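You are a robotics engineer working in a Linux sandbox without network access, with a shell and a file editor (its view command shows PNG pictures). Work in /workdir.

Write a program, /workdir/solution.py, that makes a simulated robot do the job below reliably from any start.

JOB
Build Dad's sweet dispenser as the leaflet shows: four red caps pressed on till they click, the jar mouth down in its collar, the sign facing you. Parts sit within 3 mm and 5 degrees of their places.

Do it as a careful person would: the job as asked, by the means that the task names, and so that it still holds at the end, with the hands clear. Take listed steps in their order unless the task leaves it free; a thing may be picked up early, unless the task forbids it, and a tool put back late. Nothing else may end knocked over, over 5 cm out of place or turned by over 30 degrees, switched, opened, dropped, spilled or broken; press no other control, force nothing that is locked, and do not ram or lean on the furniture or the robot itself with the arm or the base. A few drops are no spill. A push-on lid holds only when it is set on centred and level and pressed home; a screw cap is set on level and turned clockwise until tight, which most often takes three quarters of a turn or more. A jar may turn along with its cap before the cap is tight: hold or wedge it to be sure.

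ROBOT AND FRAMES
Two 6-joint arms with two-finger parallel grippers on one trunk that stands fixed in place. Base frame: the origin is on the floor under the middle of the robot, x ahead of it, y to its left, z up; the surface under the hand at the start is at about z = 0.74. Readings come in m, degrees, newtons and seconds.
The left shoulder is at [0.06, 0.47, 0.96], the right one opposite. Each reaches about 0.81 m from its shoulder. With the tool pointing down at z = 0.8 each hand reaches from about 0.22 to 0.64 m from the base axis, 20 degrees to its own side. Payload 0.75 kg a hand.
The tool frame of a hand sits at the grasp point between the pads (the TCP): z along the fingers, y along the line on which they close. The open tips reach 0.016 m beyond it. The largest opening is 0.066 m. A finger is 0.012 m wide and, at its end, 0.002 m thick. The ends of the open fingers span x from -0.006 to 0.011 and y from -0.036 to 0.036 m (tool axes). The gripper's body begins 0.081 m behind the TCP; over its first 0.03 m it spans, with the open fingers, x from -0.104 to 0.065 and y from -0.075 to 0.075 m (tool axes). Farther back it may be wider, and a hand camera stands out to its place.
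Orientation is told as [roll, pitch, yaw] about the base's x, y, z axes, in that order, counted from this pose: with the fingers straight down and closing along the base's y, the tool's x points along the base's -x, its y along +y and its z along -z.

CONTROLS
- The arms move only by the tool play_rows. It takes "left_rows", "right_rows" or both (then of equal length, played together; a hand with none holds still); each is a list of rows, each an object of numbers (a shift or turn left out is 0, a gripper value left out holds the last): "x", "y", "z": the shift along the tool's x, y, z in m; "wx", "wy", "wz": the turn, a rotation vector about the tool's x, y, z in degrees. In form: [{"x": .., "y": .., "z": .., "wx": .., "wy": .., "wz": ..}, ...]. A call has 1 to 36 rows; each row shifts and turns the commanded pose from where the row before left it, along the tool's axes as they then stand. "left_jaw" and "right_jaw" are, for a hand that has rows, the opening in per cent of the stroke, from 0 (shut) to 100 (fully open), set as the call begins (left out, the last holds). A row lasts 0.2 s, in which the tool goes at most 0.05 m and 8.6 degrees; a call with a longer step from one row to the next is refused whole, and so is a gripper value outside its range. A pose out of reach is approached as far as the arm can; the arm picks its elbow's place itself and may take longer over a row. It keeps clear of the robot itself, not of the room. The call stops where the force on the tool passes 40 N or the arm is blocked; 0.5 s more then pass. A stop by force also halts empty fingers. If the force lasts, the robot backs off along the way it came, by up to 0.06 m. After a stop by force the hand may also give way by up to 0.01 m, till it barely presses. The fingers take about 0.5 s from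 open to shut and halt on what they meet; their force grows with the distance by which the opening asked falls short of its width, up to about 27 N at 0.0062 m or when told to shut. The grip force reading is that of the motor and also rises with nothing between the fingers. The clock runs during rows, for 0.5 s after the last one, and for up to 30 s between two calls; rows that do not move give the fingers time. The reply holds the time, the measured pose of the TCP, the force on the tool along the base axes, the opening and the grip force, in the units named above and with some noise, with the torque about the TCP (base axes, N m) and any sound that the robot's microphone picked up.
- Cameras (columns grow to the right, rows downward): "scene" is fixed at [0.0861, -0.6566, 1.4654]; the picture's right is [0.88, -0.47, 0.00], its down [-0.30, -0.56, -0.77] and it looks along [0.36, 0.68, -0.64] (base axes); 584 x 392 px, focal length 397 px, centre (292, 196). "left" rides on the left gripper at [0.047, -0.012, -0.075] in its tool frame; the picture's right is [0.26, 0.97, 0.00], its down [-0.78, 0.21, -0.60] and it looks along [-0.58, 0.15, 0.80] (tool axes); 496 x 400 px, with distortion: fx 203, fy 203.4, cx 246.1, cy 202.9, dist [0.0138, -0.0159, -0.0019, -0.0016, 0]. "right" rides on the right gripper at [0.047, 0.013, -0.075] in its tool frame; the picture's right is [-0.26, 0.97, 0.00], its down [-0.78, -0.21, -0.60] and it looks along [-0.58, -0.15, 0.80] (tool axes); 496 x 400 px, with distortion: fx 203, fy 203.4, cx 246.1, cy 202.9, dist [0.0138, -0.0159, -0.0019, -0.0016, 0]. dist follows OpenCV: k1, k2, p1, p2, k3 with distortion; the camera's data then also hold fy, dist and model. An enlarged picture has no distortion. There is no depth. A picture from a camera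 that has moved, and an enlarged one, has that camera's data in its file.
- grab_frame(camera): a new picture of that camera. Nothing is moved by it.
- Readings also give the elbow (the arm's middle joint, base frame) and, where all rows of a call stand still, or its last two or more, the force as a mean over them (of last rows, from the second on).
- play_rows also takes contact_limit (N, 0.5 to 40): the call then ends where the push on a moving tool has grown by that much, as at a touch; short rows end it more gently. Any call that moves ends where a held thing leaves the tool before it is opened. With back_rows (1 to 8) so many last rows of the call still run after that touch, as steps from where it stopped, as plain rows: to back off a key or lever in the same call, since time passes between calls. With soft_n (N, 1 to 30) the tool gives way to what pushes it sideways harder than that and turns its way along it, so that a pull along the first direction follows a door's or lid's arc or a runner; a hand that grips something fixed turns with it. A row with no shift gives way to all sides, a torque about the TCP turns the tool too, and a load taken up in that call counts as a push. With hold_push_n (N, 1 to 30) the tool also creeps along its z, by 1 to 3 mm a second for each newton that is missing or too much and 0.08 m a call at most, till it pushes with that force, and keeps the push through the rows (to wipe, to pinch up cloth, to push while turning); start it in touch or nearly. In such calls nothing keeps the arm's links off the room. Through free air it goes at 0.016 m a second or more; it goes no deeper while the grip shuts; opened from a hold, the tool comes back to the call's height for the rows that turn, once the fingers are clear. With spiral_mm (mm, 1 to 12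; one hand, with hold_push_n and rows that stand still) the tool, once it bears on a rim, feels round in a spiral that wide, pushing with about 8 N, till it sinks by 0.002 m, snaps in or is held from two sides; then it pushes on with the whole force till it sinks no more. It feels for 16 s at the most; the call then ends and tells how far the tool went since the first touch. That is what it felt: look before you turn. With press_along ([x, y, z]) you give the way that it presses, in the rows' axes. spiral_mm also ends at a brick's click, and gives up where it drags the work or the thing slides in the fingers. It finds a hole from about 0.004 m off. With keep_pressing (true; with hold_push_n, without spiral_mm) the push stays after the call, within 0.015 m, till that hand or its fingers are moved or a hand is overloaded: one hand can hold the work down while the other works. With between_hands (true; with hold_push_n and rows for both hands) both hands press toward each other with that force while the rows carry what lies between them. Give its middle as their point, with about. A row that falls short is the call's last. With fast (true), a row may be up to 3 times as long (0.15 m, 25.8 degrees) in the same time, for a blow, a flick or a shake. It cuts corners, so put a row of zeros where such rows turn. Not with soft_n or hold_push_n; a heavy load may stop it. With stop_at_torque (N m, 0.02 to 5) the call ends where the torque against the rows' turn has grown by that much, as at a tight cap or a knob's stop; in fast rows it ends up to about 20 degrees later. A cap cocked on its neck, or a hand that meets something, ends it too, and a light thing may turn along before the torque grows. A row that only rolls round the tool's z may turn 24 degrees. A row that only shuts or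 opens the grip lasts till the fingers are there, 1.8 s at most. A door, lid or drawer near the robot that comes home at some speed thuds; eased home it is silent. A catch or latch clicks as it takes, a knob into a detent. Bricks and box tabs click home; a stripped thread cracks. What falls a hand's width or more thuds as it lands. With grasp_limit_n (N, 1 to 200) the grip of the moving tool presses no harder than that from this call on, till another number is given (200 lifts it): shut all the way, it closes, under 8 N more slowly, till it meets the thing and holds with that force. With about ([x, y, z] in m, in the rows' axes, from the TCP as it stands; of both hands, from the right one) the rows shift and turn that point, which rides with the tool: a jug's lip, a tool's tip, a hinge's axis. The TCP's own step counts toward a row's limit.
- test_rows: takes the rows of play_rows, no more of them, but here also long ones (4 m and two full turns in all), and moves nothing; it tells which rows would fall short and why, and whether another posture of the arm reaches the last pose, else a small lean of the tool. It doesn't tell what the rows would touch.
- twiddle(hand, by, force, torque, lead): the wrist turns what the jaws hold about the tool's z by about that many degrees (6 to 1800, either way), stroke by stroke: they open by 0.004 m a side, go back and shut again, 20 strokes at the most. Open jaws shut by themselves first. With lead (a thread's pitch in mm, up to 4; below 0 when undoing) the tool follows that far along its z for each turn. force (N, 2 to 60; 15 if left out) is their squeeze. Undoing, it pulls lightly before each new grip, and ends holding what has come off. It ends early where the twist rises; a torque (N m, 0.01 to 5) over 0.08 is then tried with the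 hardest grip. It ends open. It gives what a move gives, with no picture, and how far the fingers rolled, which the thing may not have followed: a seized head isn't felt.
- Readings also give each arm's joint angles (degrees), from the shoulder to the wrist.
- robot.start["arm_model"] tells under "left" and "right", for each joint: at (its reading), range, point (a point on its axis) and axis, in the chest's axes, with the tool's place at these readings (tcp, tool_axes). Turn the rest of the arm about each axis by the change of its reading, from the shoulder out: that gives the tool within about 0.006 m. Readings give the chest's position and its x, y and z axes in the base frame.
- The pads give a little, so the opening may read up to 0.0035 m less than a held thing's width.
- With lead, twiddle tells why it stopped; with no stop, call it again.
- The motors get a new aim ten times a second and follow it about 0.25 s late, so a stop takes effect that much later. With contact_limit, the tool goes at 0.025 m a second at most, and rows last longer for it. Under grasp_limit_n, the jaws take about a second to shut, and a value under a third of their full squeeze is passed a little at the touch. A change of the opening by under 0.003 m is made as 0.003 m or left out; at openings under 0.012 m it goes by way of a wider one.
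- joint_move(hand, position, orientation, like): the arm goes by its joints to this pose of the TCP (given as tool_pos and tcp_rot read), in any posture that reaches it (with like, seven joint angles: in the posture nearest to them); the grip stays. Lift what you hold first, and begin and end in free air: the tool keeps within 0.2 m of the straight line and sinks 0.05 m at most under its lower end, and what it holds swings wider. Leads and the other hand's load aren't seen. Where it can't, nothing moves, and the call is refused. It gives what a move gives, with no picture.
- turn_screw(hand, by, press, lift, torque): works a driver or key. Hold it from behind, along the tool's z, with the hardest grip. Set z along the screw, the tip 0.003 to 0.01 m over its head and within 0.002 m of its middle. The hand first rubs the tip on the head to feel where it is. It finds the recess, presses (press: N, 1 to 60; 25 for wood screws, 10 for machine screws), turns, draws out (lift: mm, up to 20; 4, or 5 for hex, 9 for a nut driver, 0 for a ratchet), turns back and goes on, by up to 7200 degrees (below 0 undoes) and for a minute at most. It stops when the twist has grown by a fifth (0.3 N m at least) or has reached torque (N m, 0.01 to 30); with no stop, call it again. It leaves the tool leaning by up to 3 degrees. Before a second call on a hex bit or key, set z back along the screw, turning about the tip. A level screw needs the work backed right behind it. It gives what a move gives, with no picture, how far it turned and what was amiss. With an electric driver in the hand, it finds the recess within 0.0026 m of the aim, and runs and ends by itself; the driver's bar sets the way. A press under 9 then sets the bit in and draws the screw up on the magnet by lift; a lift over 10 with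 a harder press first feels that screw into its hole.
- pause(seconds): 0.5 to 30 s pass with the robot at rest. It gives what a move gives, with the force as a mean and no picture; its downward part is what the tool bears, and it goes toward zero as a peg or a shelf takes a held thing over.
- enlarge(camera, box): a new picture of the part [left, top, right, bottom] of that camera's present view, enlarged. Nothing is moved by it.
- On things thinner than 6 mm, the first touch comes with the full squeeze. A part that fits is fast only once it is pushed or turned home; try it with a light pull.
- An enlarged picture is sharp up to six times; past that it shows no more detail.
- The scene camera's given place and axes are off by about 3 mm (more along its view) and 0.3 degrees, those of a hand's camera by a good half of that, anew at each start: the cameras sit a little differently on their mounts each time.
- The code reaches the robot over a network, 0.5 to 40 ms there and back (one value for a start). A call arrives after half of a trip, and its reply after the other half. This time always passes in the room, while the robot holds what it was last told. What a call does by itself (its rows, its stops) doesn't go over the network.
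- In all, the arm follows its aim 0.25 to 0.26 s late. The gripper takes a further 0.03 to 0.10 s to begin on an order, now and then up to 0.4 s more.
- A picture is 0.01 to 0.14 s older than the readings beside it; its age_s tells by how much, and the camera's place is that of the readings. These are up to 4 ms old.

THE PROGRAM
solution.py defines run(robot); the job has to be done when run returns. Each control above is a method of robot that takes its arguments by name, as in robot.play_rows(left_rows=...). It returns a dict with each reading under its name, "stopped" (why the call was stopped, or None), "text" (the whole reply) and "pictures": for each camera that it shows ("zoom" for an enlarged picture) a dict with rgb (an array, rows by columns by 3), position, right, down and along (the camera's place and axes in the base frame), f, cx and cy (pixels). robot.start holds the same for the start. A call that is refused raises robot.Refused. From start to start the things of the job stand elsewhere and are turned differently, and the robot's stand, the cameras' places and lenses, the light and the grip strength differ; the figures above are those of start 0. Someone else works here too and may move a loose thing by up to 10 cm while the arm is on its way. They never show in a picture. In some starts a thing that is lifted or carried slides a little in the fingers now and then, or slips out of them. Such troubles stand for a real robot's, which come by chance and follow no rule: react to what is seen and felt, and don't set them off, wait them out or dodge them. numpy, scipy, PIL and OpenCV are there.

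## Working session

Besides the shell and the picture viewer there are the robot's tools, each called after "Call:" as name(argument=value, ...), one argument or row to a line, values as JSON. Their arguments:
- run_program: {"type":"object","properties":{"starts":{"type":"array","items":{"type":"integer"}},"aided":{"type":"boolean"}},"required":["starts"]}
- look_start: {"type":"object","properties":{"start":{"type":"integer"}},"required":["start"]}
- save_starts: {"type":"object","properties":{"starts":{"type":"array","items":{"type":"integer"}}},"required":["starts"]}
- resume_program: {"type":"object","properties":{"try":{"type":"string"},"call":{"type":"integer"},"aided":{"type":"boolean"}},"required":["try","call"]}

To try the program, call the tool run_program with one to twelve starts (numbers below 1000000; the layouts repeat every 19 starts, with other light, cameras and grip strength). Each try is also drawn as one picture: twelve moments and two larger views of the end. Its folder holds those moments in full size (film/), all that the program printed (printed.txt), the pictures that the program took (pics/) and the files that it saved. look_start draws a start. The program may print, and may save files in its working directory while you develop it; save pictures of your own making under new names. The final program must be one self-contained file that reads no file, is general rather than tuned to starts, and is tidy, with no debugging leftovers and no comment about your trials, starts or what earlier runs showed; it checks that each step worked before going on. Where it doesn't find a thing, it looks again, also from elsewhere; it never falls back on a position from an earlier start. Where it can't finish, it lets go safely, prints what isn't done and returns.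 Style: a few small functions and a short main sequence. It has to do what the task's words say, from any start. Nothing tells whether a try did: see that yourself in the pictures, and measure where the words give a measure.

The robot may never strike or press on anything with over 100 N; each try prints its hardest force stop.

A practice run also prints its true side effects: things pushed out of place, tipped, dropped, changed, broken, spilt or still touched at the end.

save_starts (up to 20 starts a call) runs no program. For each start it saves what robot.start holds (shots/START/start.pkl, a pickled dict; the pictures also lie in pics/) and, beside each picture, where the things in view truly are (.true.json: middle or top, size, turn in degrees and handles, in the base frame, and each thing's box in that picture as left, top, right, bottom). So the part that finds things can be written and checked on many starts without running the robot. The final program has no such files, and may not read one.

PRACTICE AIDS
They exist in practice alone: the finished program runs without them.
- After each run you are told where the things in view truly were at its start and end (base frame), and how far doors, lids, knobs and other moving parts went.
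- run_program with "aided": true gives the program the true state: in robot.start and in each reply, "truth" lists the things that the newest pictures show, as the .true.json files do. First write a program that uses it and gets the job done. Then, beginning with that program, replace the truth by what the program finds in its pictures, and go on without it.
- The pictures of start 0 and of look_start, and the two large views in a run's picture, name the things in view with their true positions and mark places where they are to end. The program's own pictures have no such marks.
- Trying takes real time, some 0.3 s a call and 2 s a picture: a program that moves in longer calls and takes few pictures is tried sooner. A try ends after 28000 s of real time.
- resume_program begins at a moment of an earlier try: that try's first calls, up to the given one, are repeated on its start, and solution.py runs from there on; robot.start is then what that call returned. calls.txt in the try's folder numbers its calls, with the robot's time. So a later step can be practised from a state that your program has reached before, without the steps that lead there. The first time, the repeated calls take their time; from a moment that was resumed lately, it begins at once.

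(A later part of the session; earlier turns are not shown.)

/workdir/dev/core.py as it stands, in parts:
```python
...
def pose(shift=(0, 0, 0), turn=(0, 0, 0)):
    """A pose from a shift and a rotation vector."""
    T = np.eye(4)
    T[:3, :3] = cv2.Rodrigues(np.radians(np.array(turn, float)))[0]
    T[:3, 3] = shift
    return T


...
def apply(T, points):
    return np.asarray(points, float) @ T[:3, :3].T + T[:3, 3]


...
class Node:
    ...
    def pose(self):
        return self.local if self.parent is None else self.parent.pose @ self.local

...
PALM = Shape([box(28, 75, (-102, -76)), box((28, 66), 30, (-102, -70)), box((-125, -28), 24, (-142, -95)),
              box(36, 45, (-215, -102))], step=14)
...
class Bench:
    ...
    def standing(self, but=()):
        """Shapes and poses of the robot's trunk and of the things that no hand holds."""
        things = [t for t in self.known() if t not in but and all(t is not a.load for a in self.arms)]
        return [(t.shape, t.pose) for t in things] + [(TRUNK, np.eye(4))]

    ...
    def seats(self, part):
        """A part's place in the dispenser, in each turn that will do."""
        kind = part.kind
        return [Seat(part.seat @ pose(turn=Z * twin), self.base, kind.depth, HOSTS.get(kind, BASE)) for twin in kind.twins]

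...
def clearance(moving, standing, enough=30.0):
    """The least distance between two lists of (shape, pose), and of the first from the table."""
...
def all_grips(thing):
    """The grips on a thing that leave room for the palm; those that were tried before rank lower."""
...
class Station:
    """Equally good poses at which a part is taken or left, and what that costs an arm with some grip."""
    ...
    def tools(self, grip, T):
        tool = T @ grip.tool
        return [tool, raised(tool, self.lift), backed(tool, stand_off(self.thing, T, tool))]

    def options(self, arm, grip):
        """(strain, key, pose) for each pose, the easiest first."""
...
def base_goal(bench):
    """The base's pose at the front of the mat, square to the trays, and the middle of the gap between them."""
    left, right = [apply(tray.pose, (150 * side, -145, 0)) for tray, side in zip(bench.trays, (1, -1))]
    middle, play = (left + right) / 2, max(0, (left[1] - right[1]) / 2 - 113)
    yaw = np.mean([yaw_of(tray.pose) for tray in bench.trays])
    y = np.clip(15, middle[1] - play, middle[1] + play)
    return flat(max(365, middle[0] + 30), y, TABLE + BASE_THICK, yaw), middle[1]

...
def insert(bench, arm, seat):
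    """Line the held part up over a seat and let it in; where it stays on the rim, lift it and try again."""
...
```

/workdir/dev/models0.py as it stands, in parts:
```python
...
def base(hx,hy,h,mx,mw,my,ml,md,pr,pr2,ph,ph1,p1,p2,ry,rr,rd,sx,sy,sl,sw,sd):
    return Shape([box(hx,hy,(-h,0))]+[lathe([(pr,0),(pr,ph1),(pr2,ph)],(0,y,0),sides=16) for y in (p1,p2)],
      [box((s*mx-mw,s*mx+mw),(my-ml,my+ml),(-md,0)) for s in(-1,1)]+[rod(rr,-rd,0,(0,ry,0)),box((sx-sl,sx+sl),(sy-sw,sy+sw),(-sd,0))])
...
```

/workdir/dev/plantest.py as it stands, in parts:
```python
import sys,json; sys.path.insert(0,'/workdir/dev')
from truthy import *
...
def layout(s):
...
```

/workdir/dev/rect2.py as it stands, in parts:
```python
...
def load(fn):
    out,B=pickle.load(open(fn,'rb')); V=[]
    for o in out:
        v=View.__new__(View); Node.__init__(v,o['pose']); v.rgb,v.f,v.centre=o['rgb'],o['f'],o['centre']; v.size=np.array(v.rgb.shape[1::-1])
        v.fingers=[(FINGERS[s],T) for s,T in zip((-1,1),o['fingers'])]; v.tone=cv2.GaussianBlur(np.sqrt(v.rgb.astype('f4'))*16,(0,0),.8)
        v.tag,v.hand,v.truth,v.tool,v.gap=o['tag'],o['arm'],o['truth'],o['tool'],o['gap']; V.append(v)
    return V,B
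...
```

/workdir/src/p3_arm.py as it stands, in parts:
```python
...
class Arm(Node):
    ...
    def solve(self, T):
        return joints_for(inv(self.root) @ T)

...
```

```bash
cd /workdir/dev && cat > /tmp/t1.py <<'E'
import sys; sys.path.insert(0,'/workdir/dev')
from plantest import *
np.set_printoptions(precision=1,suppress=True,linewidth=200)
b=layout(0); b.base.put(base_goal(b)[0]); print(six(b.base.pose))
for p in b.parts[:-2]: p.put(b.base.pose@p.seat,b.base)
p=b.parts[-2]; seats=b.seats(p)
st=Station(b,p,[s.handover for s in seats],25,8,85)
res=[]
for arm in b.arms:
  for g in all_grips(p)[:22]:
    for cost,key,T in st.options(arm,g):
        if cost<np.inf:
            tool,lifted,away=st.tools(g,T); row=[]
            for at in (tool,away,lifted):
                body=arm.body(arm.solve(at),66 if at is away else 62)
                row.append([clearance(body[:2],st.standing[:-1]),clearance(body[2:],st.standing[:-1]),clearance(body[2:3],st.standing[-1:]),clearance(body[3:],st.standing[-1:])])
            res.append((cost,arm.name,tool[:3,2],tool[:3,0],np.array(row).ravel()))
res=[r for r in res if min(r[4][[0,4,8]])>1 and min(r[4][[1,5,9]])>4.5]
for r in sorted(res,key=lambda r:r[0])[:25]: print('%.1f'%r[0],r[1],r[2]*10,r[3]*10,r[4])
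E
python3 /tmp/t1.py
```

```text
[365.   15.  770.   -0.   -0.  -90.5]
1.0 left [ 5.  -0.  -8.7] [ 8.7 -0.1  5. ] [  2.9  17.6 -11.5   3.9  29.8  30.  -28.1   1.5  23.1  24.2 -11.5  12.4]
1.0 left [ 4.8 -1.3 -8.7] [ 8.3 -2.3  5. ] [  2.9  10.   -9.3   7.3  26.9  30.  -25.4   2.7  16.5  21.1  -9.3  13.2]
1.0 left [ 4.8 -1.3 -8.7] [ 8.3 -2.3  5. ] [  2.9  10.   -9.3   7.3  26.9  30.  -25.4   2.7  16.5  21.1  -9.3  13.2]
1.0 left [ 5.  -0.  -8.7] [ 8.7 -0.1  5. ] [  2.9  17.6 -11.5   3.9  29.8  30.  -28.1   1.5  23.1  24.2 -11.5  12.4]
1.0 right [ 4.8  1.3 -8.7] [8.4 2.2 5. ] [  2.9  10.   -9.9   7.1  26.4  30.  -26.    3.   16.5  21.1  -9.9  13.1]
1.0 right [ 4.4  2.5 -8.7] [7.5 4.3 5. ] [  2.9   5.1   3.7  16.7  19.3  26.  -10.8  14.5   8.8  19.4   3.7  24.1]
1.0 right [ 4.8  1.3 -8.7] [8.4 2.2 5. ] [  2.9  10.   -9.9   7.1  26.4  30.  -26.    3.   16.5  21.1  -9.9  13.1]
1.0 right [ 4.4  2.5 -8.7] [7.5 4.3 5. ] [  2.9   5.1   3.7  16.7  19.3  26.  -10.8  14.5   8.8  19.4   3.7  24.1]
1.0 left [ 4.3 -2.5 -8.7] [ 7.5 -4.4  5. ] [ 2.9  5.1  4.9 16.2 19.3 26.  -9.4 16.1  8.8 19.4  4.9 24.8]
1.0 left [ 4.3 -2.5 -8.7] [ 7.5 -4.4  5. ] [ 2.9  5.1  4.9 16.2 19.3 26.  -9.4 16.1  8.8 19.4  4.9 24.8]
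1.2 left [ 4.8  1.3 -8.7] [8.4 2.2 5. ] [  2.9  10.   -9.9   7.7  26.4  30.  -26.    5.2  16.5  21.1  -9.9  13.6]
1.2 left [ 4.8  1.3 -8.7] [8.4 2.2 5. ] [  2.9  10.   -9.9   7.7  26.4  30.  -26.    5.2  16.5  21.1  -9.9  13.6]
1.3 right [ 5.  -0.  -8.7] [ 8.7 -0.1  5. ] [  2.9  17.6 -11.5   4.   29.8  30.  -28.1   1.   23.1  24.2 -11.5  12.5]
1.3 right [ 5.  -0.  -8.7] [ 8.7 -0.1  5. ] [  2.9  17.6 -11.5   4.   29.8  30.  -28.1   1.   23.1  24.2 -11.5  12.5]
1.8 left [ 6.4 -0.1 -7.7] [-7.7  0.1 -6.4] [  2.2  13.6   5.1 -20.7  30.   30.  -18.6 -31.8  22.2  14.    5.1 -13.5]
1.8 left [ 6.4 -0.1 -7.7] [ 7.7 -0.1  6.4] [  2.8  30.  -20.5 -24.9  30.   30.  -44.3 -36.6  22.3  30.  -20.5 -17.2]
1.8 left [ 6.2 -1.7 -7.7] [ 7.4 -2.   6.4] [  2.8  27.4 -18.1 -19.4  26.   30.  -41.  -32.8  16.2  30.  -18.1 -15.7]
1.8 left [ 6.4 -0.1 -7.7] [-7.7  0.1 -6.4] [  2.2  13.6   5.1 -20.7  30.   30.  -18.6 -31.8  22.2  14.    5.1 -13.5]
1.8 left [ 6.2 -1.7 -7.7] [ 7.4 -2.   6.4] [  2.8  27.4 -18.1 -19.4  26.   30.  -41.  -32.8  16.2  30.  -18.1 -15.7]
1.8 left [ 6.4 -0.1 -7.7] [ 7.7 -0.1  6.4] [  2.8  30.  -20.5 -24.9  30.   30.  -44.3 -36.6  22.3  30.  -20.5 -17.2]
1.8 right [ 5.6  3.2 -7.7] [6.7 3.8 6.4] [  2.8  19.4  -3.8 -11.9  23.6  30.  -24.5 -18.8   8.7  25.3  -3.8  -5.8]
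1.8 right [ 5.6  3.2 -7.7] [6.7 3.8 6.4] [  2.8  19.4  -3.8 -11.9  23.6  30.  -24.5 -18.8   8.7  25.3  -3.8  -5.8]
1.8 right [ 6.2  1.6 -7.7] [-7.4 -1.9 -6.4] [  2.2   9.6   1.2 -16.6  24.5  26.1 -21.8 -26.9  17.3  10.    1.2 -12.3]
1.8 right [ 6.2  1.6 -7.7] [-7.4 -1.9 -6.4] [  2.2   9.6   1.2 -16.6  24.5  26.1 -21.8 -26.9  17.3  10.    1.2 -12.3]
1.8 left [ 6.2 -1.7 -7.7] [-7.4  2.  -6.4] [  2.2   9.6   1.3 -15.6  24.5  26.1 -21.6 -28.7  17.3  10.    1.3 -11.6]
```

```bash
cd /workdir && cat solution.py; ls runs | tail -8; for r in runs/040* runs/041*; do echo $r; ls $r; cat $r/printed.txt | head -50; done; grep -n "dish\|sign" runs/039_start62/log.txt | tail -30
```

```text
import sys; sys.path.insert(0,'/workdir/dev')
from harness import *
def run(robot):
    R=Rec(robot); R.start=pickle.load(open('/workdir/shots/4/start.pkl','rb')); b=Bench(R); a=b.arms[0]; a.read(robot.start); f=open('probe.txt','w')
    for z in (790,900,1000,1100):
      for y in (0,120):
        for lean,yaw in ((0,0),(30,0),(0,180),(0,90)):
            T0=flat(400,y,z)@pose(turn=Y*-lean)@pose(turn=Z*yaw)@DOWN
            ps=[pose((-8*k,0,0))@T0 for k in range(36)]
            rows,_=rows_through(a.told,ps)
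            try: r=robot.test_rows(left_rows=rows); t=r['text']
            except robot.Refused as e: t='REF '+str(e)
            print(z,y,lean,yaw,'toolx',T0[:3,0].round(1),'|',t.replace('\n',' / ')[:600],file=f)
039_start57
039_start59
039_start61
039_start62
039_start66
039_start71
040_start61
041_start61
runs/040_start61
calls.txt
film
film.png
printed.txt
solution.py
Traceback (most recent call last):
  File "solution.py", line 4, in run
    b=Bench(robot); a=b.arms[0]; f=open('probe.txt','w')
  File "/workdir/dev/core.py", line 803, in __init__
    self.arms = [Arm(robot, "left"), Arm(robot, "right")]
                 ~~~^^^^^^^^^^^^^^^
  File "/workdir/dev/core.py", line 457, in __init__
    self.lens = robot.start["pictures"][name]
                ~~~~~~~~~~~~~~~~~~~~~~~^^^^^^
KeyError: 'left'
runs/041_start61
calls.txt
film
film.png
printed.txt
probe.txt
solution.py
7:#44   find dish 0.91 [443.  276.3 746.3  -0.    0.   -0.1] [0.  9.1 9.1 9.  9.1]
10:#51   find sign 0.87 [ 578.1 -330.8  750.8   -0.    -0.1  -90.6] [0.  8.7 8.7]
685:#781 plan dish left True 5.4 [ -2.4   9.   19.5 118.9 -91.2  43.3]
686:#784   look dish 7.1 [ 0.5 -0.4  0.3 -0.1  0.   0.2]
687:#788 grasp dish [ 1.8 -2.2 -0.2  0.4  0.3  0.1]
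722:#820 inspect dish [3.3 2.4 2.2 1.5] [ 0.8 -0.9  0.6  1.  -1.8  0.3]
723:#820 STUCK the dish is not in its place
724:#835   find dish 0.86 [ 308.9 -101.2  767.     1.2   -1.3   29.7] [0.  8.6 8.6 8.5]
725:#835 plan dish right True 4.4 [ -7.8   2.1  21.  168.8 -22.2  45.2]
726:#837   look dish 6.8 [ 0.6  0.2 -0.3 -0.1  0.1  0.1]
728:#847 plan dish right True 4.7 [ -5.7   5.7  21.  151.2 -62.6  40.5]
729:#849   look dish 7.4 [-1.   0.1 -0.2 -0.1  0.3 -0.1]
732:#865   find dish 0.00 False [0.]
733:#865   find dish 0.44 [571.3 273.9 746.2  -0.   -0.    0.1] [0.  3.  4.4 3.3 3.3]
735:#872   find sign 0.87 [ 582.1 -331.4  750.1   -0.3   -0.1  -90.4] [0.  8.7 8.7]
737:#878 plan dish right True 6.6 [ -8.1   4.7  19.5 154.8 -41.5  56.3]
738:#880   look dish 6.8 [ 0.3 -0.  -0.2 -0.1  0.3 -0.3]
740:#889 plan dish right True 6.7 [ -7.8   2.1  21.  168.8 -22.2  45.2]
741:#892   look dish 7.1 [ 0.3 -0.1  0.3 -0.1  0.2 -0.3]
743:#902 plan dish right True 6.4 [ -5.7   5.7  21.  151.2 -62.6  40.5]
744:#904   look dish 7.1 [-0.6 -0.2  0.2 -0.   0.1  0.8]
```

```bash
cd /workdir && cut -c1-330 runs/041_start61/probe.txt; sed -n 685,725p runs/039_start62/log.txt | cut -c1-150; grep -n "^#8[01][0-9]\|^#79" runs/039_start62/moves.txt | cut -c1-130
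```

```text
790 0 0 0 toolx [-1.  0. -0.] | left hand would fall short: row 27, 28, 29, 30, 31, 32, 33, 34, 35, 36 (row 27: the arm would meet the robot's body; short by 0.009 m and 0.0 degrees; no clear posture reaches the last pose from here)
790 0 30 0 toolx [-0.9  0.  -0.5] | left hand would fall short: row 18, 19, 20, 21, 22, 23, 24, 25, 26, 27, 28, 29, 30, 31, 32, 33, 34, 35, 36 (row 18: the arm would meet the robot's body; short by 0.008 m and 0.0 degrees; no clear posture reaches the last pose from here)
790 0 0 180 toolx [ 1. -0. -0.] | left hand would fall short: row 1, 2, 3, 4, 5, 6, 7, 8, 9, 10, 11, 12, 13, 14, 15, 16, 17, 18, 19, 20, 21, 22, 23, 24, 25, 26, 27, 28, 29, 30, 31, 32, 33, 34, 35, 36 (row 1: joint 6 at its end (1 is at the shoulder); short by 0.165 m and 53.0 degrees; no clear posture reaches the last pose from 
790 0 0 90 toolx [-0. -1. -0.] | left hand would fall short: row 23, 24, 25, 26, 27, 28, 29, 30, 31, 32, 33, 34, 35, 36 (row 23: the arm would meet the robot's body; short by 0.01 m and 0.0 degrees; no clear posture reaches the last pose from here)
790 120 0 0 toolx [-1.  0. -0.] | left hand would fall short: row 27, 28, 29, 30, 31, 32, 33, 34, 35, 36 (row 27: the arm would meet the robot's body; short by 0.008 m and 0.0 degrees; no clear posture reaches the last pose from here)
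790 120 30 0 toolx [-0.9  0.  -0.5] | left hand would fall short: row 18, 19, 20, 21, 22, 23, 24, 25, 26, 27, 28, 29, 30, 31, 32, 33, 34, 35, 36 (row 18: the arm would meet the robot's body; short by 0.009 m and 0.0 degrees; no clear posture reaches the last pose from here)
790 120 0 180 toolx [ 1. -0. -0.] | left hand would fall short: row 1, 2, 3, 4, 5, 6, 7, 8, 9, 10, 11, 12, 13, 14, 15, 16, 17, 18, 19, 20, 21, 22, 23, 24, 25, 26, 27, 28, 29, 30, 31, 32, 33, 34, 35, 36 (row 1: joint 6 at its end (1 is at the shoulder); short by 0.121 m and 46.0 degrees; no clear posture reaches the last pose fro
790 120 0 90 toolx [-0. -1. -0.] | left hand would fall short: row 23, 24, 25, 26, 27, 28, 29, 30, 31, 32, 33, 34, 35, 36 (row 23: the arm would meet the robot's body; short by 0.01 m and 0.0 degrees; no clear posture reaches the last pose from here)
900 0 0 0 toolx [-1.  0. -0.] | every row is in reach
900 0 30 0 toolx [-0.9  0.  -0.5] | every row is in reach
900 0 0 180 toolx [ 1. -0. -0.] | left hand would fall short: row 1, 2, 3, 4, 5, 6, 7, 8, 9, 10, 11, 12, 13, 14, 15, 16, 17, 18, 19, 20, 21, 22, 23, 24, 25, 26, 27, 28, 29, 30, 31, 32, 33, 34, 35, 36 (row 1: joint 6 at its end (1 is at the shoulder); short by 0.148 m and 53.0 degrees; another posture of the arm reaches the last 
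900 0 0 90 toolx [-0. -1. -0.] | every row is in reach
900 120 0 0 toolx [-1.  0. -0.] | every row is in reach
900 120 30 0 toolx [-0.9  0.  -0.5] | every row is in reach
900 120 0 180 toolx [ 1. -0. -0.] | left hand would fall short: row 1, 2, 3, 4, 5, 6, 7, 8, 9, 10, 11, 12, 13, 14, 15, 16, 17, 18, 19, 20, 21, 22, 23, 24, 25, 26, 27, 28, 29, 30, 31, 32, 33, 34, 35, 36 (row 1: joint 6 at its end (1 is at the shoulder); short by 0.103 m and 46.0 degrees; another posture of the arm reaches the las
900 120 0 90 toolx [-0. -1. -0.] | every row is in reach
1000 0 0 0 toolx [-1.  0. -0.] | left hand would fall short: row 1, 2, 3, 4, 5 (row 1: the arm is stretched; short by 0.029 m and 0.0 degrees; another posture of the arm reaches the last pose)
1000 0 30 0 toolx [-0.9  0.  -0.5] | every row is in reach
1000 0 0 180 toolx [ 1. -0. -0.] | left hand would fall short: row 1, 2, 3, 4, 5, 6, 7, 8, 9, 10, 11, 12, 13, 14, 15, 16, 17, 18, 19, 20, 21, 22, 23, 24, 25, 26, 27, 28, 29, 30, 31, 32, 33, 34, 35, 36 (row 1: joint 6 at its end (1 is at the shoulder); short by 0.138 m and 53.0 degrees; another posture of the arm reaches the last
1000 0 0 90 toolx [-0. -1. -0.] | left hand would fall short: row 1, 2, 3, 4, 5 (row 1: the arm is stretched; short by 0.03 m and 6.0 degrees; another posture of the arm reaches the last pose)
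1000 120 0 0 toolx [-1.  0. -0.] | every row is in reach
1000 120 30 0 toolx [-0.9  0.  -0.5] | every row is in reach
1000 120 0 180 toolx [ 1. -0. -0.] | left hand would fall short: row 1, 2, 3, 4, 5, 6, 7, 8, 9, 10, 11, 12, 13, 14, 15, 16, 17, 18, 19, 20, 21, 22, 23, 24, 25, 26, 27, 28, 29, 30, 31, 32, 33, 34, 35, 36 (row 1: joint 6 at its end (1 is at the shoulder); short by 0.092 m and 46.0 degrees; another posture of the arm reaches the la
1000 120 0 90 toolx [-0. -1. -0.] | every row is in reach
1100 0 0 0 toolx [-1.  0. -0.] | left hand would fall short: row 1, 2, 3, 4, 5, 6, 7, 8, 9, 10, 11, 12, 13, 14, 15, 16, 17, 18, 19, 20, 21 (row 1: joint 5 at its end (1 is at the shoulder); short by 0.083 m and 0.0 degrees; another posture of the arm reaches the last pose)
1100 0 30 0 toolx [-0.9  0.  -0.5] | left hand would fall short: row 1, 2 (row 1: the arm is stretched; short by 0.011 m and 1.0 degrees; another posture of the arm reaches the last pose)
1100 0 0 180 toolx [ 1. -0. -0.] | left hand would fall short: row 1, 2, 3, 4, 5, 6, 7, 8, 9, 10, 11, 12, 13, 14, 15, 16, 17, 18, 19, 20, 21, 22, 23, 24, 25, 26, 27, 28, 29, 30, 31, 32, 33, 34, 35, 36 (row 1: joint 6 at its end (1 is at the shoulder); short by 0.133 m and 53.0 degrees; another posture of the arm reaches the last
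1100 0 0 90 toolx [-0. -1. -0.] | left hand would fall short: row 1, 2, 3, 4, 5, 6, 7, 8, 9, 10, 11, 12, 13, 14, 15, 16, 17, 18, 19, 20 (row 1: the arm is stretched; short by 0.085 m and 16.0 degrees; another posture of the arm reaches the last pose)
1100 120 0 0 toolx [-1.  0. -0.] | every row is in reach
1100 120 30 0 toolx [-0.9  0.  -0.5] | every row is in reach
1100 120 0 180 toolx [ 1. -0. -0.] | left hand would fall short: row 1, 2, 3, 4, 5, 6, 7, 8, 9, 10, 11, 12, 13, 14, 15, 16, 17, 18, 19, 20, 21, 22, 23, 24, 25, 26, 27, 28, 29, 30, 31, 32, 33, 34, 35, 36 (row 1: joint 6 at its end (1 is at the shoulder); short by 0.087 m and 46.0 degrees; another posture of the arm reaches the la
1100 120 0 90 toolx [-0. -1. -0.] | every row is in reach
#781 plan dish left True 5.4 [ -2.4   9.   19.5 118.9 -91.2  43.3]
#784   look dish 7.1 [ 0.5 -0.4  0.3 -0.1  0.   0.2]
#788 grasp dish [ 1.8 -2.2 -0.2  0.4  0.3  0.1]
#789  gap 51.8 54 [ 0.1 -0.4  0.2]
#795   align [7.8 7.8] [-0.2 -0.   2.6  0.   0.4  0.2]
#795   align [9.4] [-1.6 -0.   0.1 -0.1  0.6  0. ]
#795   in hand [7.2 6.4 6.5 5.3 5.2 5.9 4.5] [-0.  -0.7 -0.8  0.2 -0.4  0.5]
#795  watch 2 8.5 [-0.2 -0.8 -0.2  0.1 -0.4  0.5] at [-7.4  5.6 63.9 -0.7 -0.8 -0.3] rise 64.4
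#796   lower 17.0 [ 2.3  1.2 17.   0.1 -0.3  0.2]
#798   align [9.] [-0.3 -0.7  0.4  0.1  0.1  0. ]
#798   align [8.9] [-0.8 -0.5  0.1 -0.1  0.3  0.1]
#798   in hand [7.6 6.9 6.8 6.3 6.8 6.3 6.8] [ 0.4  0.  -0.6  1.1 -1.   0.7]
#798  watch 2 8.5 [ 0.2  0.  -0.3  1.2 -0.7  0.8] at [ 3.5  0.3 18.1  1.  -1.4  0.6] rise 18.9
#798   creep 18.1 [ 3.5  0.3 18.1  1.  -1.4  0.6]
#799   creep 13.6 [ 1.4  0.7 13.6  1.2 -0.8  0.4]
#800   creep 8.3 [ 1.4  0.7  8.3  1.5 -0.8  0.4]
#801   creep 8.6 [ 0.  -0.4  8.6  1.3 -0.5  0.2]
#802   creep 8.2 [-0.5 -0.9  8.2  1.2 -0.5 -0.1]
#803   creep 8.0 [-1.  -2.   8.   0.9 -0.6 -0.4]
#804   creep 6.1 [ 0.2  0.2  6.1  1.5 -0.6  0.1]
#805   creep 5.3 [ 0.4  0.2  5.9  1.5 -0.6  0.2]
#806   creep 4.5 [ 1.   0.8  4.9  1.6 -0.7  0.3]
#807   creep 2.9 [ 0.4  0.3  2.9  1.5 -0.9 -0.2]
#808   creep 2.1 [ 0.2 -0.1  3.2  1.4 -0.9 -0.3]
#809   creep 1.2 [ 0.8  0.6  1.2  1.5 -0.7  0.2]
#811   align [8.7] [ 0.3 -0.1  0.3  0.1 -0.2  0. ]
#811   align [8.6] [ 0.4 -0.7  0.3 -0.2 -0.   0.2]
#811   in hand [7.1 6.7 6.7 6.8 6.3 6.3 6.7] [-0.1  0.   0.2 -0.1  0.   0. ]
#811  watch 2 8.0 [-0.1  0.   0.2 -0.1  0.2  0.1] at [ 1.5 -0.4  1.9  1.5 -0.7  0.1] rise 2.7
#811   creep 1.9 [ 1.5 -0.4  1.9  1.5 -0.7  0.1]
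#812   creep 0.7 [-0.7 -0.2  0.7  1.5 -0.5 -0.2]
#814   align [9.] [ 0.3 -0.1 -0.2  0.1  0.   0. ]
#814   align [9.1] [ 0.4 -1.1  0.4 -0.2 -0.1  0.2]
#814   in hand [7.3 6.9 6.8 6.8 6.5 5.4 6.9] [-0.   0.   0.2 -0.  -0.1 -0. ]
#814  watch 2 8.2 [-0. -0.  0.  0.  0. -0.] at [ 0.2 -0.9  1.6  1.4 -0.5 -0.1] rise 2.3
#820   align [9.1] [ 0.3  0.1 -0.4 -0.1 -0.2 -0.1]
#820   align [8.9] [ 0.9 -0.5  0.1 -0.  -0.3  0. ]
#820 inspect dish [3.3 2.4 2.2 1.5] [ 0.8 -0.9  0.6  1.  -1.8  0.3]
#820 STUCK the dish is not in its place
#835   find dish 0.86 [ 308.9 -101.2  767.     1.2   -1.3   29.7] [0.  8.6 8.6 8.5]
#835 plan dish right True 4.4 [ -7.8   2.1  21.  168.8 -22.2  45.2]
48:#79 r rows 3 want [0. 0. 0.] miss [-0.2 -0.4  0.2] dq [ 0.  -0.   0.  -0.1  0.1  0.1] lag [-0.  -0.7  0.2  0.2 -0.4 -0.2] h 000
618:#790 l rows 9 want [ 0. -0. 35.] miss [ 1.   1.1 -1.6] dq [ 0.   0.2 -0.1  0.  -0.4 -0.3] lag [ 0.1 -1.   0.5  1.1 -0.3 -0.7] 
619:#792 l rows 60 want [-159.5 -381.    45.8] miss [ 6.8 -0.2  5.6] dq [ 0.5 -0.3  0.   1.8 -0.4 -0.9] lag [ 0.2  0.2  0.5 -0.7  
620:#793 r rows 24 want [  80.5  189.3 -285.8] miss [-4.   0.9 -1.8] dq [ 0.5  0.1 -0.  -0.9  0.   1.1] lag [ 0.1  0.8  0.7  0.2 -
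621:#796 l rows 11 want [  9.6  -1.  -46.7] miss [ 1.3  2.1 -0. ] dq [ 0.1 -0.2  0.3  0.7  0.2 -0.6] lag [ 0.1  0.4 -0.5 -1.3 -0.1
622:#799 l rows 4 want [-1.   0.  -0.5] miss [-0.7 -0.6 -4. ] dq [ 0.2  0.4  0.  -0.6 -0.8  0.3] lag [-0.2  0.5 -0.3 -0.8 -0.1  0.
623:#800 l rows 4 want [ 0.5 -0.2  0.5] miss [-0.5  0.1 -5.8] dq [ 0.   0.7 -0.4 -0.6 -0.  -0.1] lag [-0.2  0.3  0.  -0.1 -0.7 -0.
624:#801 l rows 4 want [ 0.4 -2.2  1.6] miss [-1.1  0.7 -1.3] dq [ 0.   0.  -0.  -1.3  0.2  0. ] lag [-0.2  0.4  0.1  0.  -0.6 -0.
625:#802 l rows 4 want [ 0.6 -2.   1.6] miss [-0.8  1.4 -1.9] dq [ 0.   0.1 -0.  -1.4  0.3  0.1] lag [-0.3  0.5  0.1  0.1 -0.4 -0.
626:#803 l rows 4 want [ 1.  -1.3  1.4] miss [-1.   0.2 -1.7] dq [-0.   0.2 -0.1 -0.7  0.1 -0.4] lag [-0.2  0.4  0.2 -0.8  0.   0.
627:#804 l rows 4 want [0.7 0.1 0.4] miss [-0.7  2.2 -2.2] dq [ 0.   0.   0.1 -1.4  0.4  0.4] lag [-0.3  0.4  0.1 -0.6 -0.1  0.4] 
628:#805 l rows 4 want [ 0.8 -0.2  0.6] miss [-0.7  0.3 -0.8] dq [-0.   0.  -0.  -0.6  0.1 -0.1] lag [-0.2  0.4  0.1 -0.5 -0.3  0.
629:#806 l rows 4 want [ 0.5 -0.9  0.8] miss [-0.3  1.7 -1.8] dq [ 0.   0.   0.1 -0.7  0.2 -0.1] lag [-0.3  0.5  0.1 -0.5 -0.5  0.
630:#807 l rows 4 want [ 0.3 -1.4  1. ] miss [-0.6  0.8 -3. ] dq [-0.   0.2  0.1 -0.2 -0.1 -0.3] lag [-0.3  0.4  0.  -0.9 -0.3  0.
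631:#808 l rows 4 want [ 0.1 -0.9  0.6] miss [-0.   0.4 -0.4] dq [-0.   0.  -0.1 -0.4  0.2 -0. ] lag [-0.3  0.4  0.1 -0.7 -0.4 -0.
632:#809 l rows 20 want [ 0.1 -1.2  0.8] miss [ 0.1  2.1 -2.7] dq [-0.   0.2 -0.  -0.6  0.5 -0.6] lag [-0.3  0.3  0.1 -0.7 -0.7  0
633:#812 l rows 4 want [-1.5 -1.5  0. ] miss [-0.5  0.6 -1.3] dq [ 0.   0.1 -0.1 -1.3  0.2  0.6] lag [-0.3  0.3  0.2 -0.7 -0.4 -0.
634:#815 l rows 3 want [-0.9 -1.1  0.1] miss [-0.5  1.3 -1.3] dq [ 0.1  0.  -0.  -1.4  0.2  0.7] lag [-0.1 -0.1 -0.2 -0.8 -0.   0.
635:#816 l rows 3 want [0. 0. 0.] miss [1.4 0.8 0.4] dq [ 0.  -0.  -0.1  0.3  0.4  0. ] lag [-0.2 -0.1 -0.2 -1.1 -0.5  0.5] h 0000
636:#817 l rows 8 want [-16.6  17.1  28.5] miss [16.3  7.  -5.2] dq [ 1.8  0.6 -0.2  0.3 -0.3  0.8] lag [-2.3 -1.1  0.3 -1.7  0.2 
637:#818 l rows 3 want [0. 0. 0.] miss [1.3 0.4 0.1] dq [ 0.1  0.  -0.1 -0.4  0.1  0.5] lag [-2.4 -1.2  0.4 -1.3  0.1 -0.5] h --++
```

```bash
cd /workdir/dev && cat > /tmp/t2.py <<'E'
import sys,pickle,glob; sys.path.insert(0,'/workdir/dev')
from harness import *
for run in sorted(glob.glob('/workdir/runs/03[189]_*')):
  out=[]
  for f in sorted(glob.glob(run+'/v/*.pkl')):
    d=pickle.load(open(f,'rb')); T=d['tool']
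    row=[]
    for s in PALM.adds:
        P=apply(T,s.corners); P=P[P[:,2]<1000]
        row.append(P[P[:,0].argmin()][[0,2]] if len(P) else np.array([999,0]))
    m=min(r[0] for r in row)
    if m<150: out.append((f[-8:-4],d['arm'],T[:3,3],T[:3,2]*10,T[:3,0]*10,np.array(row).ravel().round()))
  print(run[-11:],len(out))
  for o in out[-14:]: print(*o)
E
python3 /tmp/t2.py
```

```text
/031_start1 2
/298 left [308.1  51.3 819.2] [ 3.4 -0.8 -9.4] [ 9.  -2.5  3.5] [228. 904. 290. 924. 140. 907. 229. 901.]
/344 left [307.5  51.5 812.8] [ 3.4 -0.7 -9.4] [ 9.  -2.7  3.5] [227. 897. 290. 917. 140. 902. 228. 895.]
038_start48 20
/522 left [307.2  41.4 812.9] [ 3.3  0.1 -9.4] [ 9.4 -1.   3.3] [240. 897. 297. 917. 140. 905. 235. 895.]
/534 right [270.   -0.4 963.7] [ 8.6  0.5 -5. ] [-3.1 -7.3 -6.1] [143. 952. 150. 956. 999.   0. 153. 965.]
/537 right [270.   -0.2 963.7] [ 8.6  0.5 -5. ] [-3.1 -7.3 -6.1] [143. 952. 150. 956. 999.   0. 153. 965.]
/550 right [269.6   1.1 963.3] [ 8.6  0.6 -5. ] [-3.1 -7.3 -6.1] [143. 951. 149. 956. 999.   0. 152. 965.]
/559 right [269.5   1.4 962.9] [ 8.6  0.6 -5. ] [-3.1 -7.3 -6.1] [143. 951. 149. 955. 999.   0. 152. 964.]
/626 left [252.3 -10.3 966. ] [ 8.5 -1.  -5.2] [-2.6  7.7 -5.8] [124. 956. 135. 962. 999.   0. 136. 970.]
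/629 left [252.3 -10.7 966.1] [ 8.5 -1.  -5.2] [-2.6  7.7 -5.8] [124. 956. 135. 962. 999.   0. 136. 970.]
/641 left [252.4 -12.  965.6] [ 8.5 -1.  -5.2] [-2.6  7.7 -5.8] [124. 955. 135. 962. 999.   0. 136. 970.]
/651 left [252.3 -12.1 965.2] [ 8.5 -1.  -5.2] [-2.6  7.7 -5.8] [124. 955. 135. 961. 999.   0. 136. 969.]
/811 left [226.9   8.3 866. ] [ 8.3 -1.  -5.5] [-2.8  7.8 -5.6] [ 98. 859. 109. 866. 105. 944.  16. 935.]
/814 left [226.9   8.  866. ] [ 8.3 -1.  -5.5] [-2.8  7.8 -5.6] [ 98. 859. 109. 866. 105. 944.  16. 935.]
/827 left [226.9   6.6 865.9] [ 8.3 -1.  -5.4] [-2.8  7.8 -5.7] [ 98. 859. 109. 866. 105. 944.  16. 935.]
/829 left [226.9   6.6 865.9] [ 8.3 -1.  -5.4] [-2.8  7.8 -5.7] [ 98. 859. 109. 866. 105. 944.  16. 935.]
/835 left [226.8   6.4 865.8] [ 8.3 -1.  -5.4] [-2.8  7.8 -5.7] [ 98. 859. 109. 865. 105. 944.  16. 935.]
039_start57 26
/288 left [210.6  50.  942.8] [ 8.6 -1.  -4.9] [-2.7  7.4 -6.1] [ 83. 930.  92. 934. 126. 992.  -4. 999.]
/299 left [211.1  50.8 941. ] [ 8.6 -1.  -4.9] [-2.7  7.5 -6.1] [ 83. 928.  93. 933. 126. 990.  -3. 998.]
/316 left [211.9  50.9 939.3] [ 8.6 -1.  -4.9] [-2.7  7.5 -6.1] [ 84. 926.  93. 931. 127. 988.  -3. 996.]
/322 left [211.9  50.9 939.2] [ 8.6 -1.  -4.9] [-2.7  7.5 -6.1] [ 84. 926.  93. 931. 127. 988.  -3. 996.]
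/335 left [274.8  36.6 942.1] [ 8.7 -0.  -5. ] [-3.5  7.1 -6.1] [ 150.  930.  153.  934.  194.  992.   60. 1000.]
/338 left [274.8  36.2 942.2] [ 8.7 -0.1 -5. ] [-3.5  7.1 -6.1] [ 150.  930.  153.  934.  194.  992.   60. 1000.]
/351 left [274.7  34.8 942.5] [ 8.7 -0.1 -5. ] [-3.5  7.1 -6.1] [ 150.  930.  153.  934.  193.  992.   60. 1000.]
/365 left [274.5  34.1 941.4] [ 8.7 -0.1 -5. ] [-3.5  7.1 -6.1] [149. 929. 152. 933. 193. 991.  59. 999.]
/371 left [274.5  34.1 941.3] [ 8.7 -0.1 -5. ] [-3.5  7.1 -6.1] [149. 929. 152. 933. 193. 991.  59. 998.]
/384 left [243.6  42.5 962.9] [ 8.7 -0.5 -5. ] [-3.1  7.3 -6.1] [117. 950. 123. 955. 999.   0. 126. 964.]
/387 left [243.5  42.2 963.1] [ 8.7 -0.5 -5. ] [-3.1  7.3 -6.1] [117. 950. 123. 955. 999.   0. 126. 964.]
/399 left [243.2  40.4 963.3] [ 8.7 -0.5 -5. ] [-3.1  7.3 -6.1] [117. 951. 123. 955. 999.   0. 126. 964.]
/411 left [243.   40.3 962.6] [ 8.7 -0.5 -5. ] [-3.1  7.3 -6.1] [117. 950. 122. 954. 999.   0. 126. 963.]
/417 left [242.9  40.3 962.5] [ 8.7 -0.5 -4.9] [-3.1  7.3 -6.1] [117. 950. 122. 954. 999.   0. 126. 963.]
039_start59 33
/382 left [203.5  40.9 950.8] [ 8.6 -1.4 -4.9] [-2.4  7.4 -6.3] [ 75. 938.  86. 941. 999.   0.  87. 951.]
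/393 left [203.9  41.3 949.6] [ 8.6 -1.3 -4.9] [-2.4  7.4 -6.2] [ 76. 937.  87. 940. 118. 999.  87. 950.]
/399 left [204.   41.3 949.4] [ 8.6 -1.3 -4.9] [-2.4  7.4 -6.2] [ 76. 936.  87. 940. 118. 999.  87. 950.]
/412 left [268.9  26.7 948.6] [ 8.7 -0.4 -5. ] [-3.3  7.1 -6.3] [143. 937. 148. 940. 187. 999. 152. 950.]
/415 left [268.9  26.4 948.7] [ 8.7 -0.4 -5. ] [-3.3  7.1 -6.3] [143. 937. 148. 940. 187. 999. 152. 950.]
/426 left [268.8  25.2 948.8] [ 8.7 -0.5 -5. ] [-3.2  7.1 -6.3] [143. 937. 148. 940. 186. 999. 152. 950.]
/441 left [268.2  24.3 947.9] [ 8.7 -0.5 -5. ] [-3.2  7.1 -6.3] [142. 936. 147. 939. 186. 999. 151. 949.]
/447 left [268.2  24.3 947.8] [ 8.7 -0.5 -5. ] [-3.2  7.1 -6.3] [142. 936. 147. 939. 186. 998. 151. 949.]
/462 left [239.4  31.5 972.6] [ 8.7 -0.8 -4.9] [-2.9  7.2 -6.3] [112. 960. 120. 963. 999.   0. 122. 973.]
/465 left [239.4  31.7 972.3] [ 8.7 -0.8 -4.9] [-2.9  7.2 -6.3] [112. 960. 120. 963. 999.   0. 122. 973.]
/477 left [239.5  32.3 969.9] [ 8.7 -0.8 -4.9] [-2.9  7.2 -6.3] [112. 957. 120. 961. 999.   0. 122. 971.]
/486 left [239.6  32.6 969. ] [ 8.7 -0.8 -4.9] [-2.9  7.2 -6.3] [113. 957. 120. 960. 999.   0. 122. 970.]
/492 left [239.6  32.5 968.7] [ 8.7 -0.8 -4.9] [-2.9  7.2 -6.3] [113. 956. 120. 960. 999.   0. 122. 969.]
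/534 left [ 229.  -140.8  993. ] [ 5.9 -3.2 -7.4] [ 1.9  9.5 -2.6] [131. 996. 999.   0. 999.   0. 999.   0.]
039_start61 59
/683 left [194.7  35.8 980.1] [ 8.6 -1.4 -4.9] [-2.3  7.5 -6.2] [ 67. 967.  78. 971. 999.   0.  78. 980.]
/695 left [248.2   6.1 828.1] [ 5.  -1.2 -8.6] [ 8.3 -2.3  5.1] [155. 900. 213. 930.  68. 886. 100. 994.]
/698 left [248.6   0.9 807.8] [ 4.9 -1.4 -8.6] [ 8.3 -2.3  5.1] [155. 882. 214. 910.  69. 866. 101. 975.]
/704 left [249.   -1.  806.6] [ 4.9 -1.5 -8.6] [ 8.3 -2.3  5.1] [156. 881. 214. 909.  70. 865. 102. 974.]
/709 left [248.    1.2 822.4] [ 4.8 -1.5 -8.6] [ 8.4 -2.1  5. ] [156. 898. 215. 925.  69. 883. 103. 991.]
/717 left [249.8  -0.4 807.2] [ 4.9 -1.5 -8.6] [ 8.3 -2.4  5.1] [156. 881. 215. 909.  70. 865. 102. 974.]
/722 left [249.8  -0.2 837.5] [ 4.9 -1.5 -8.6] [ 8.3 -2.2  5.1] [157. 912. 215. 940.  70. 896. 158. 908.]
/733 left [248.9   1.5 807.5] [ 4.9 -1.4 -8.6] [ 8.3 -2.4  5.1] [155. 881. 214. 910.  70. 867. 102. 975.]
/738 left [247.3  -0.9 852.4] [ 4.8 -1.4 -8.7] [ 8.4 -2.4  5. ] [155. 927. 214. 955.  69. 914. 156. 923.]
/752 left [248.3  -1.4 805.3] [ 4.8 -1.6 -8.7] [ 8.3 -2.4  5. ] [155. 881. 214. 908.  70. 866. 103. 974.]
/757 left [248.7  -1.5 867.5] [ 4.7 -1.4 -8.7] [ 8.4 -2.2  4.9] [157. 943. 216. 970.  70. 930. 158. 939.]
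/774 left [246.8  -0.2 803.3] [ 4.6 -1.5 -8.7] [ 8.4 -2.4  4.9] [154. 880. 214. 906.  69. 866. 104. 974.]
/779 left [250.6  -3.8 882.2] [ 4.2 -1.6 -8.9] [ 8.7 -2.1  4.5] [164. 964. 224. 987.  76. 954. 165. 959.]
/806 left [249.4   3.1 799.2] [ 4.4 -1.6 -8.9] [ 8.5 -2.5  4.7] [159. 878. 220. 903.  74. 867. 111. 974.]
039_start62 41
/664 left [251.  -96.8 970.3] [ 8.5 -1.7 -5. ] [-2.2  7.4 -6.3] [122. 959. 135. 961. 999.   0. 135. 971.]
/676 left [251.8 -96.8 970.1] [ 8.5 -1.7 -5. ] [-2.2  7.4 -6.3] [123. 958. 136. 961. 999.   0. 136. 971.]
/682 left [252.1 -96.8 969.8] [ 8.5 -1.7 -5. ] [-2.2  7.4 -6.3] [123. 958. 136. 961. 999.   0. 136. 971.]
/748 left [236.8 -61.2 983. ] [ 8.6 -1.6 -4.9] [-2.2  7.5 -6.3] [108. 970. 121. 973. 999.   0. 121. 983.]
/751 left [236.8 -61.6 983.3] [ 8.6 -1.6 -4.9] [-2.2  7.5 -6.3] [108. 970. 121. 974. 999.   0. 121. 983.]
/764 left [237.1 -62.8 982.8] [ 8.6 -1.7 -4.9] [-2.2  7.5 -6.3] [109. 970. 121. 973. 999.   0. 121. 983.]
/775 left [237.1 -63.  982.4] [ 8.6 -1.7 -4.9] [-2.2  7.5 -6.3] [109. 969. 121. 972. 999.   0. 121. 982.]
/781 left [237.1 -63.1 982.2] [ 8.6 -1.7 -4.9] [-2.2  7.5 -6.3] [109. 969. 121. 972. 999.   0. 121. 982.]
/794 left [293.1 -95.6 851.3] [ 4.7 -4.6 -7.5] [ 5.3 -5.3  6.6] [177. 909. 239. 946. 143. 875. 141. 988.]
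/837 right [ 282.1 -109.3  821.8] [ 5.   1.5 -8.5] [8.3 2.1 5.2] [189. 896. 247. 924. 102. 878. 133. 987.]
/849 right [ 267.  -108.   807.6] [ 4.8 -1.4 -8.7] [ 8.4 -2.   5. ] [176. 883. 234. 910.  87. 868. 122. 976.]
/880 right [ 271.1 -115.7  830.8] [ 6.4 -0.  -7.7] [ 7.7 -0.1  6.4] [183. 891. 227. 927.  84. 860. 105. 973.]
/892 right [ 257.  -111.5  825.3] [ 4.7  1.6 -8.7] [8.4 2.4 4.9] [164. 902. 224. 929.  79. 887. 113. 995.]
/904 right [ 274.5 -132.7  805.6] [ 4.4 -2.  -8.8] [ 8.5 -2.3  4.8] [184. 887. 244. 910.  99. 872. 136. 980.]
039_start66 28
/357 left [194.7 -14.1 950.8] [ 8.5 -1.8 -4.9] [-2.   7.5 -6.3] [ 66. 938.  80. 941. 999.   0.  79. 951.]
/371 left [195.5 -13.1 947.7] [ 8.5 -1.8 -4.9] [-2.   7.6 -6.2] [ 67. 935.  81. 938. 109. 997.  80. 948.]
/377 left [195.6 -13.  947.5] [ 8.5 -1.8 -4.9] [-2.   7.6 -6.2] [ 67. 934.  81. 938. 109. 997.  80. 948.]
/390 left [256.3 -29.9 949.2] [ 8.6 -1.  -5. ] [-2.7  7.3 -6.2] [129. 937. 138. 940. 172. 999. 139. 950.]
/393 left [256.4 -30.4 949.4] [ 8.6 -1.  -5. ] [-2.7  7.3 -6.2] [129. 937. 138. 941. 172. 999. 139. 950.]
/403 left [256.6 -31.7 949.5] [ 8.6 -1.  -4.9] [-2.7  7.3 -6.3] [129. 937. 138. 940. 172. 999. 140. 950.]
/418 left [256.9 -32.1 948.1] [ 8.6 -1.  -4.9] [-2.7  7.3 -6.3] [129. 936. 138. 939. 172. 998. 140. 949.]
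/424 left [256.9 -32.1 948.1] [ 8.6 -1.  -4.9] [-2.7  7.3 -6.3] [129. 936. 138. 939. 172. 998. 140. 949.]
/437 left [228.  -23.  970.6] [ 8.6 -1.4 -4.9] [-2.4  7.4 -6.2] [100. 958. 111. 962. 999.   0. 111. 971.]
/440 left [228.  -22.8 970.2] [ 8.6 -1.4 -4.9] [-2.4  7.5 -6.2] [100. 958. 111. 961. 999.   0. 111. 971.]
/452 left [227.3 -22.2 967.8] [ 8.6 -1.4 -4.9] [-2.4  7.5 -6.2] [ 99. 955. 110. 959. 999.   0. 111. 968.]
/462 left [226.7 -22.1 966.6] [ 8.6 -1.4 -4.9] [-2.4  7.5 -6.2] [ 98. 954. 110. 958. 999.   0. 110. 967.]
/468 left [226.6 -22.1 966.2] [ 8.6 -1.4 -4.9] [-2.3  7.5 -6.2] [ 98. 953. 110. 958. 999.   0. 110. 967.]
/512 left [ 222.2 -166.5  966.8] [ 6.  -3.9 -7. ] [ 2.3  9.2 -3.2] [ 97. 999. 153. 998. 999.   0. 135. 998.]
039_start71 22
/344 left [148.6  35.2 952. ] [ 8.4 -2.3 -4.8] [-1.7  7.4 -6.5] [ 20. 939.  36. 941. 999.   0.  33. 952.]
/356 left [149.4  36.2 950. ] [ 8.5 -2.3 -4.8] [-1.7  7.4 -6.5] [  20.  937.   37.  939.   62. 1000.   34.  950.]
/370 left [150.5  36.5 948.5] [ 8.5 -2.2 -4.8] [-1.7  7.4 -6.5] [ 22. 935.  38. 937.  63. 998.  35. 948.]
/376 left [150.6  36.6 948.4] [ 8.5 -2.2 -4.8] [-1.7  7.4 -6.5] [ 22. 935.  38. 937.  63. 998.  35. 948.]
/391 left [227.5  -3.3 974.1] [ 7.8  0.6 -6.2] [-4.2  7.9 -4.4] [101. 976. 106. 989. 999.   0. 112. 992.]
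/394 left [227.7  -3.1 973.6] [ 7.8  0.7 -6.2] [-4.2  7.9 -4.4] [102. 976. 107. 988. 999.   0. 112. 992.]
/406 left [228.5  -2.4 971.6] [ 7.8  0.7 -6.2] [-4.2  8.  -4.4] [102. 973. 107. 986. 999.   0. 113. 990.]
/421 left [229.7  -2.4 969.7] [ 7.8  0.7 -6.2] [-4.2  8.  -4.4] [104. 971. 108. 984. 999.   0. 114. 988.]
/427 left [229.7  -2.4 969.6] [ 7.8  0.7 -6.2] [-4.2  8.  -4.4] [104. 971. 108. 984. 999.   0. 114. 987.]
/440 left [181.3  32.7 973.5] [ 8.6 -1.7 -4.8] [-2.2  7.3 -6.4] [ 53. 961.  65. 963. 999.   0.  65. 973.]
/443 left [181.5  32.8 973.1] [ 8.6 -1.7 -4.8] [-2.2  7.3 -6.4] [ 53. 960.  66. 962. 999.   0.  65. 973.]
/453 left [182.3  33.4 971.7] [ 8.6 -1.7 -4.8] [-2.2  7.4 -6.4] [ 54. 959.  66. 961. 999.   0.  66. 971.]
/466 left [182.8  33.7 970.6] [ 8.6 -1.6 -4.8] [-2.2  7.4 -6.4] [ 54. 957.  67. 960. 999.   0.  66. 970.]
/472 left [182.9  33.7 970.4] [ 8.6 -1.6 -4.8] [-2.2  7.4 -6.4] [ 54. 957.  67. 960. 999.   0.  67. 970.]
```

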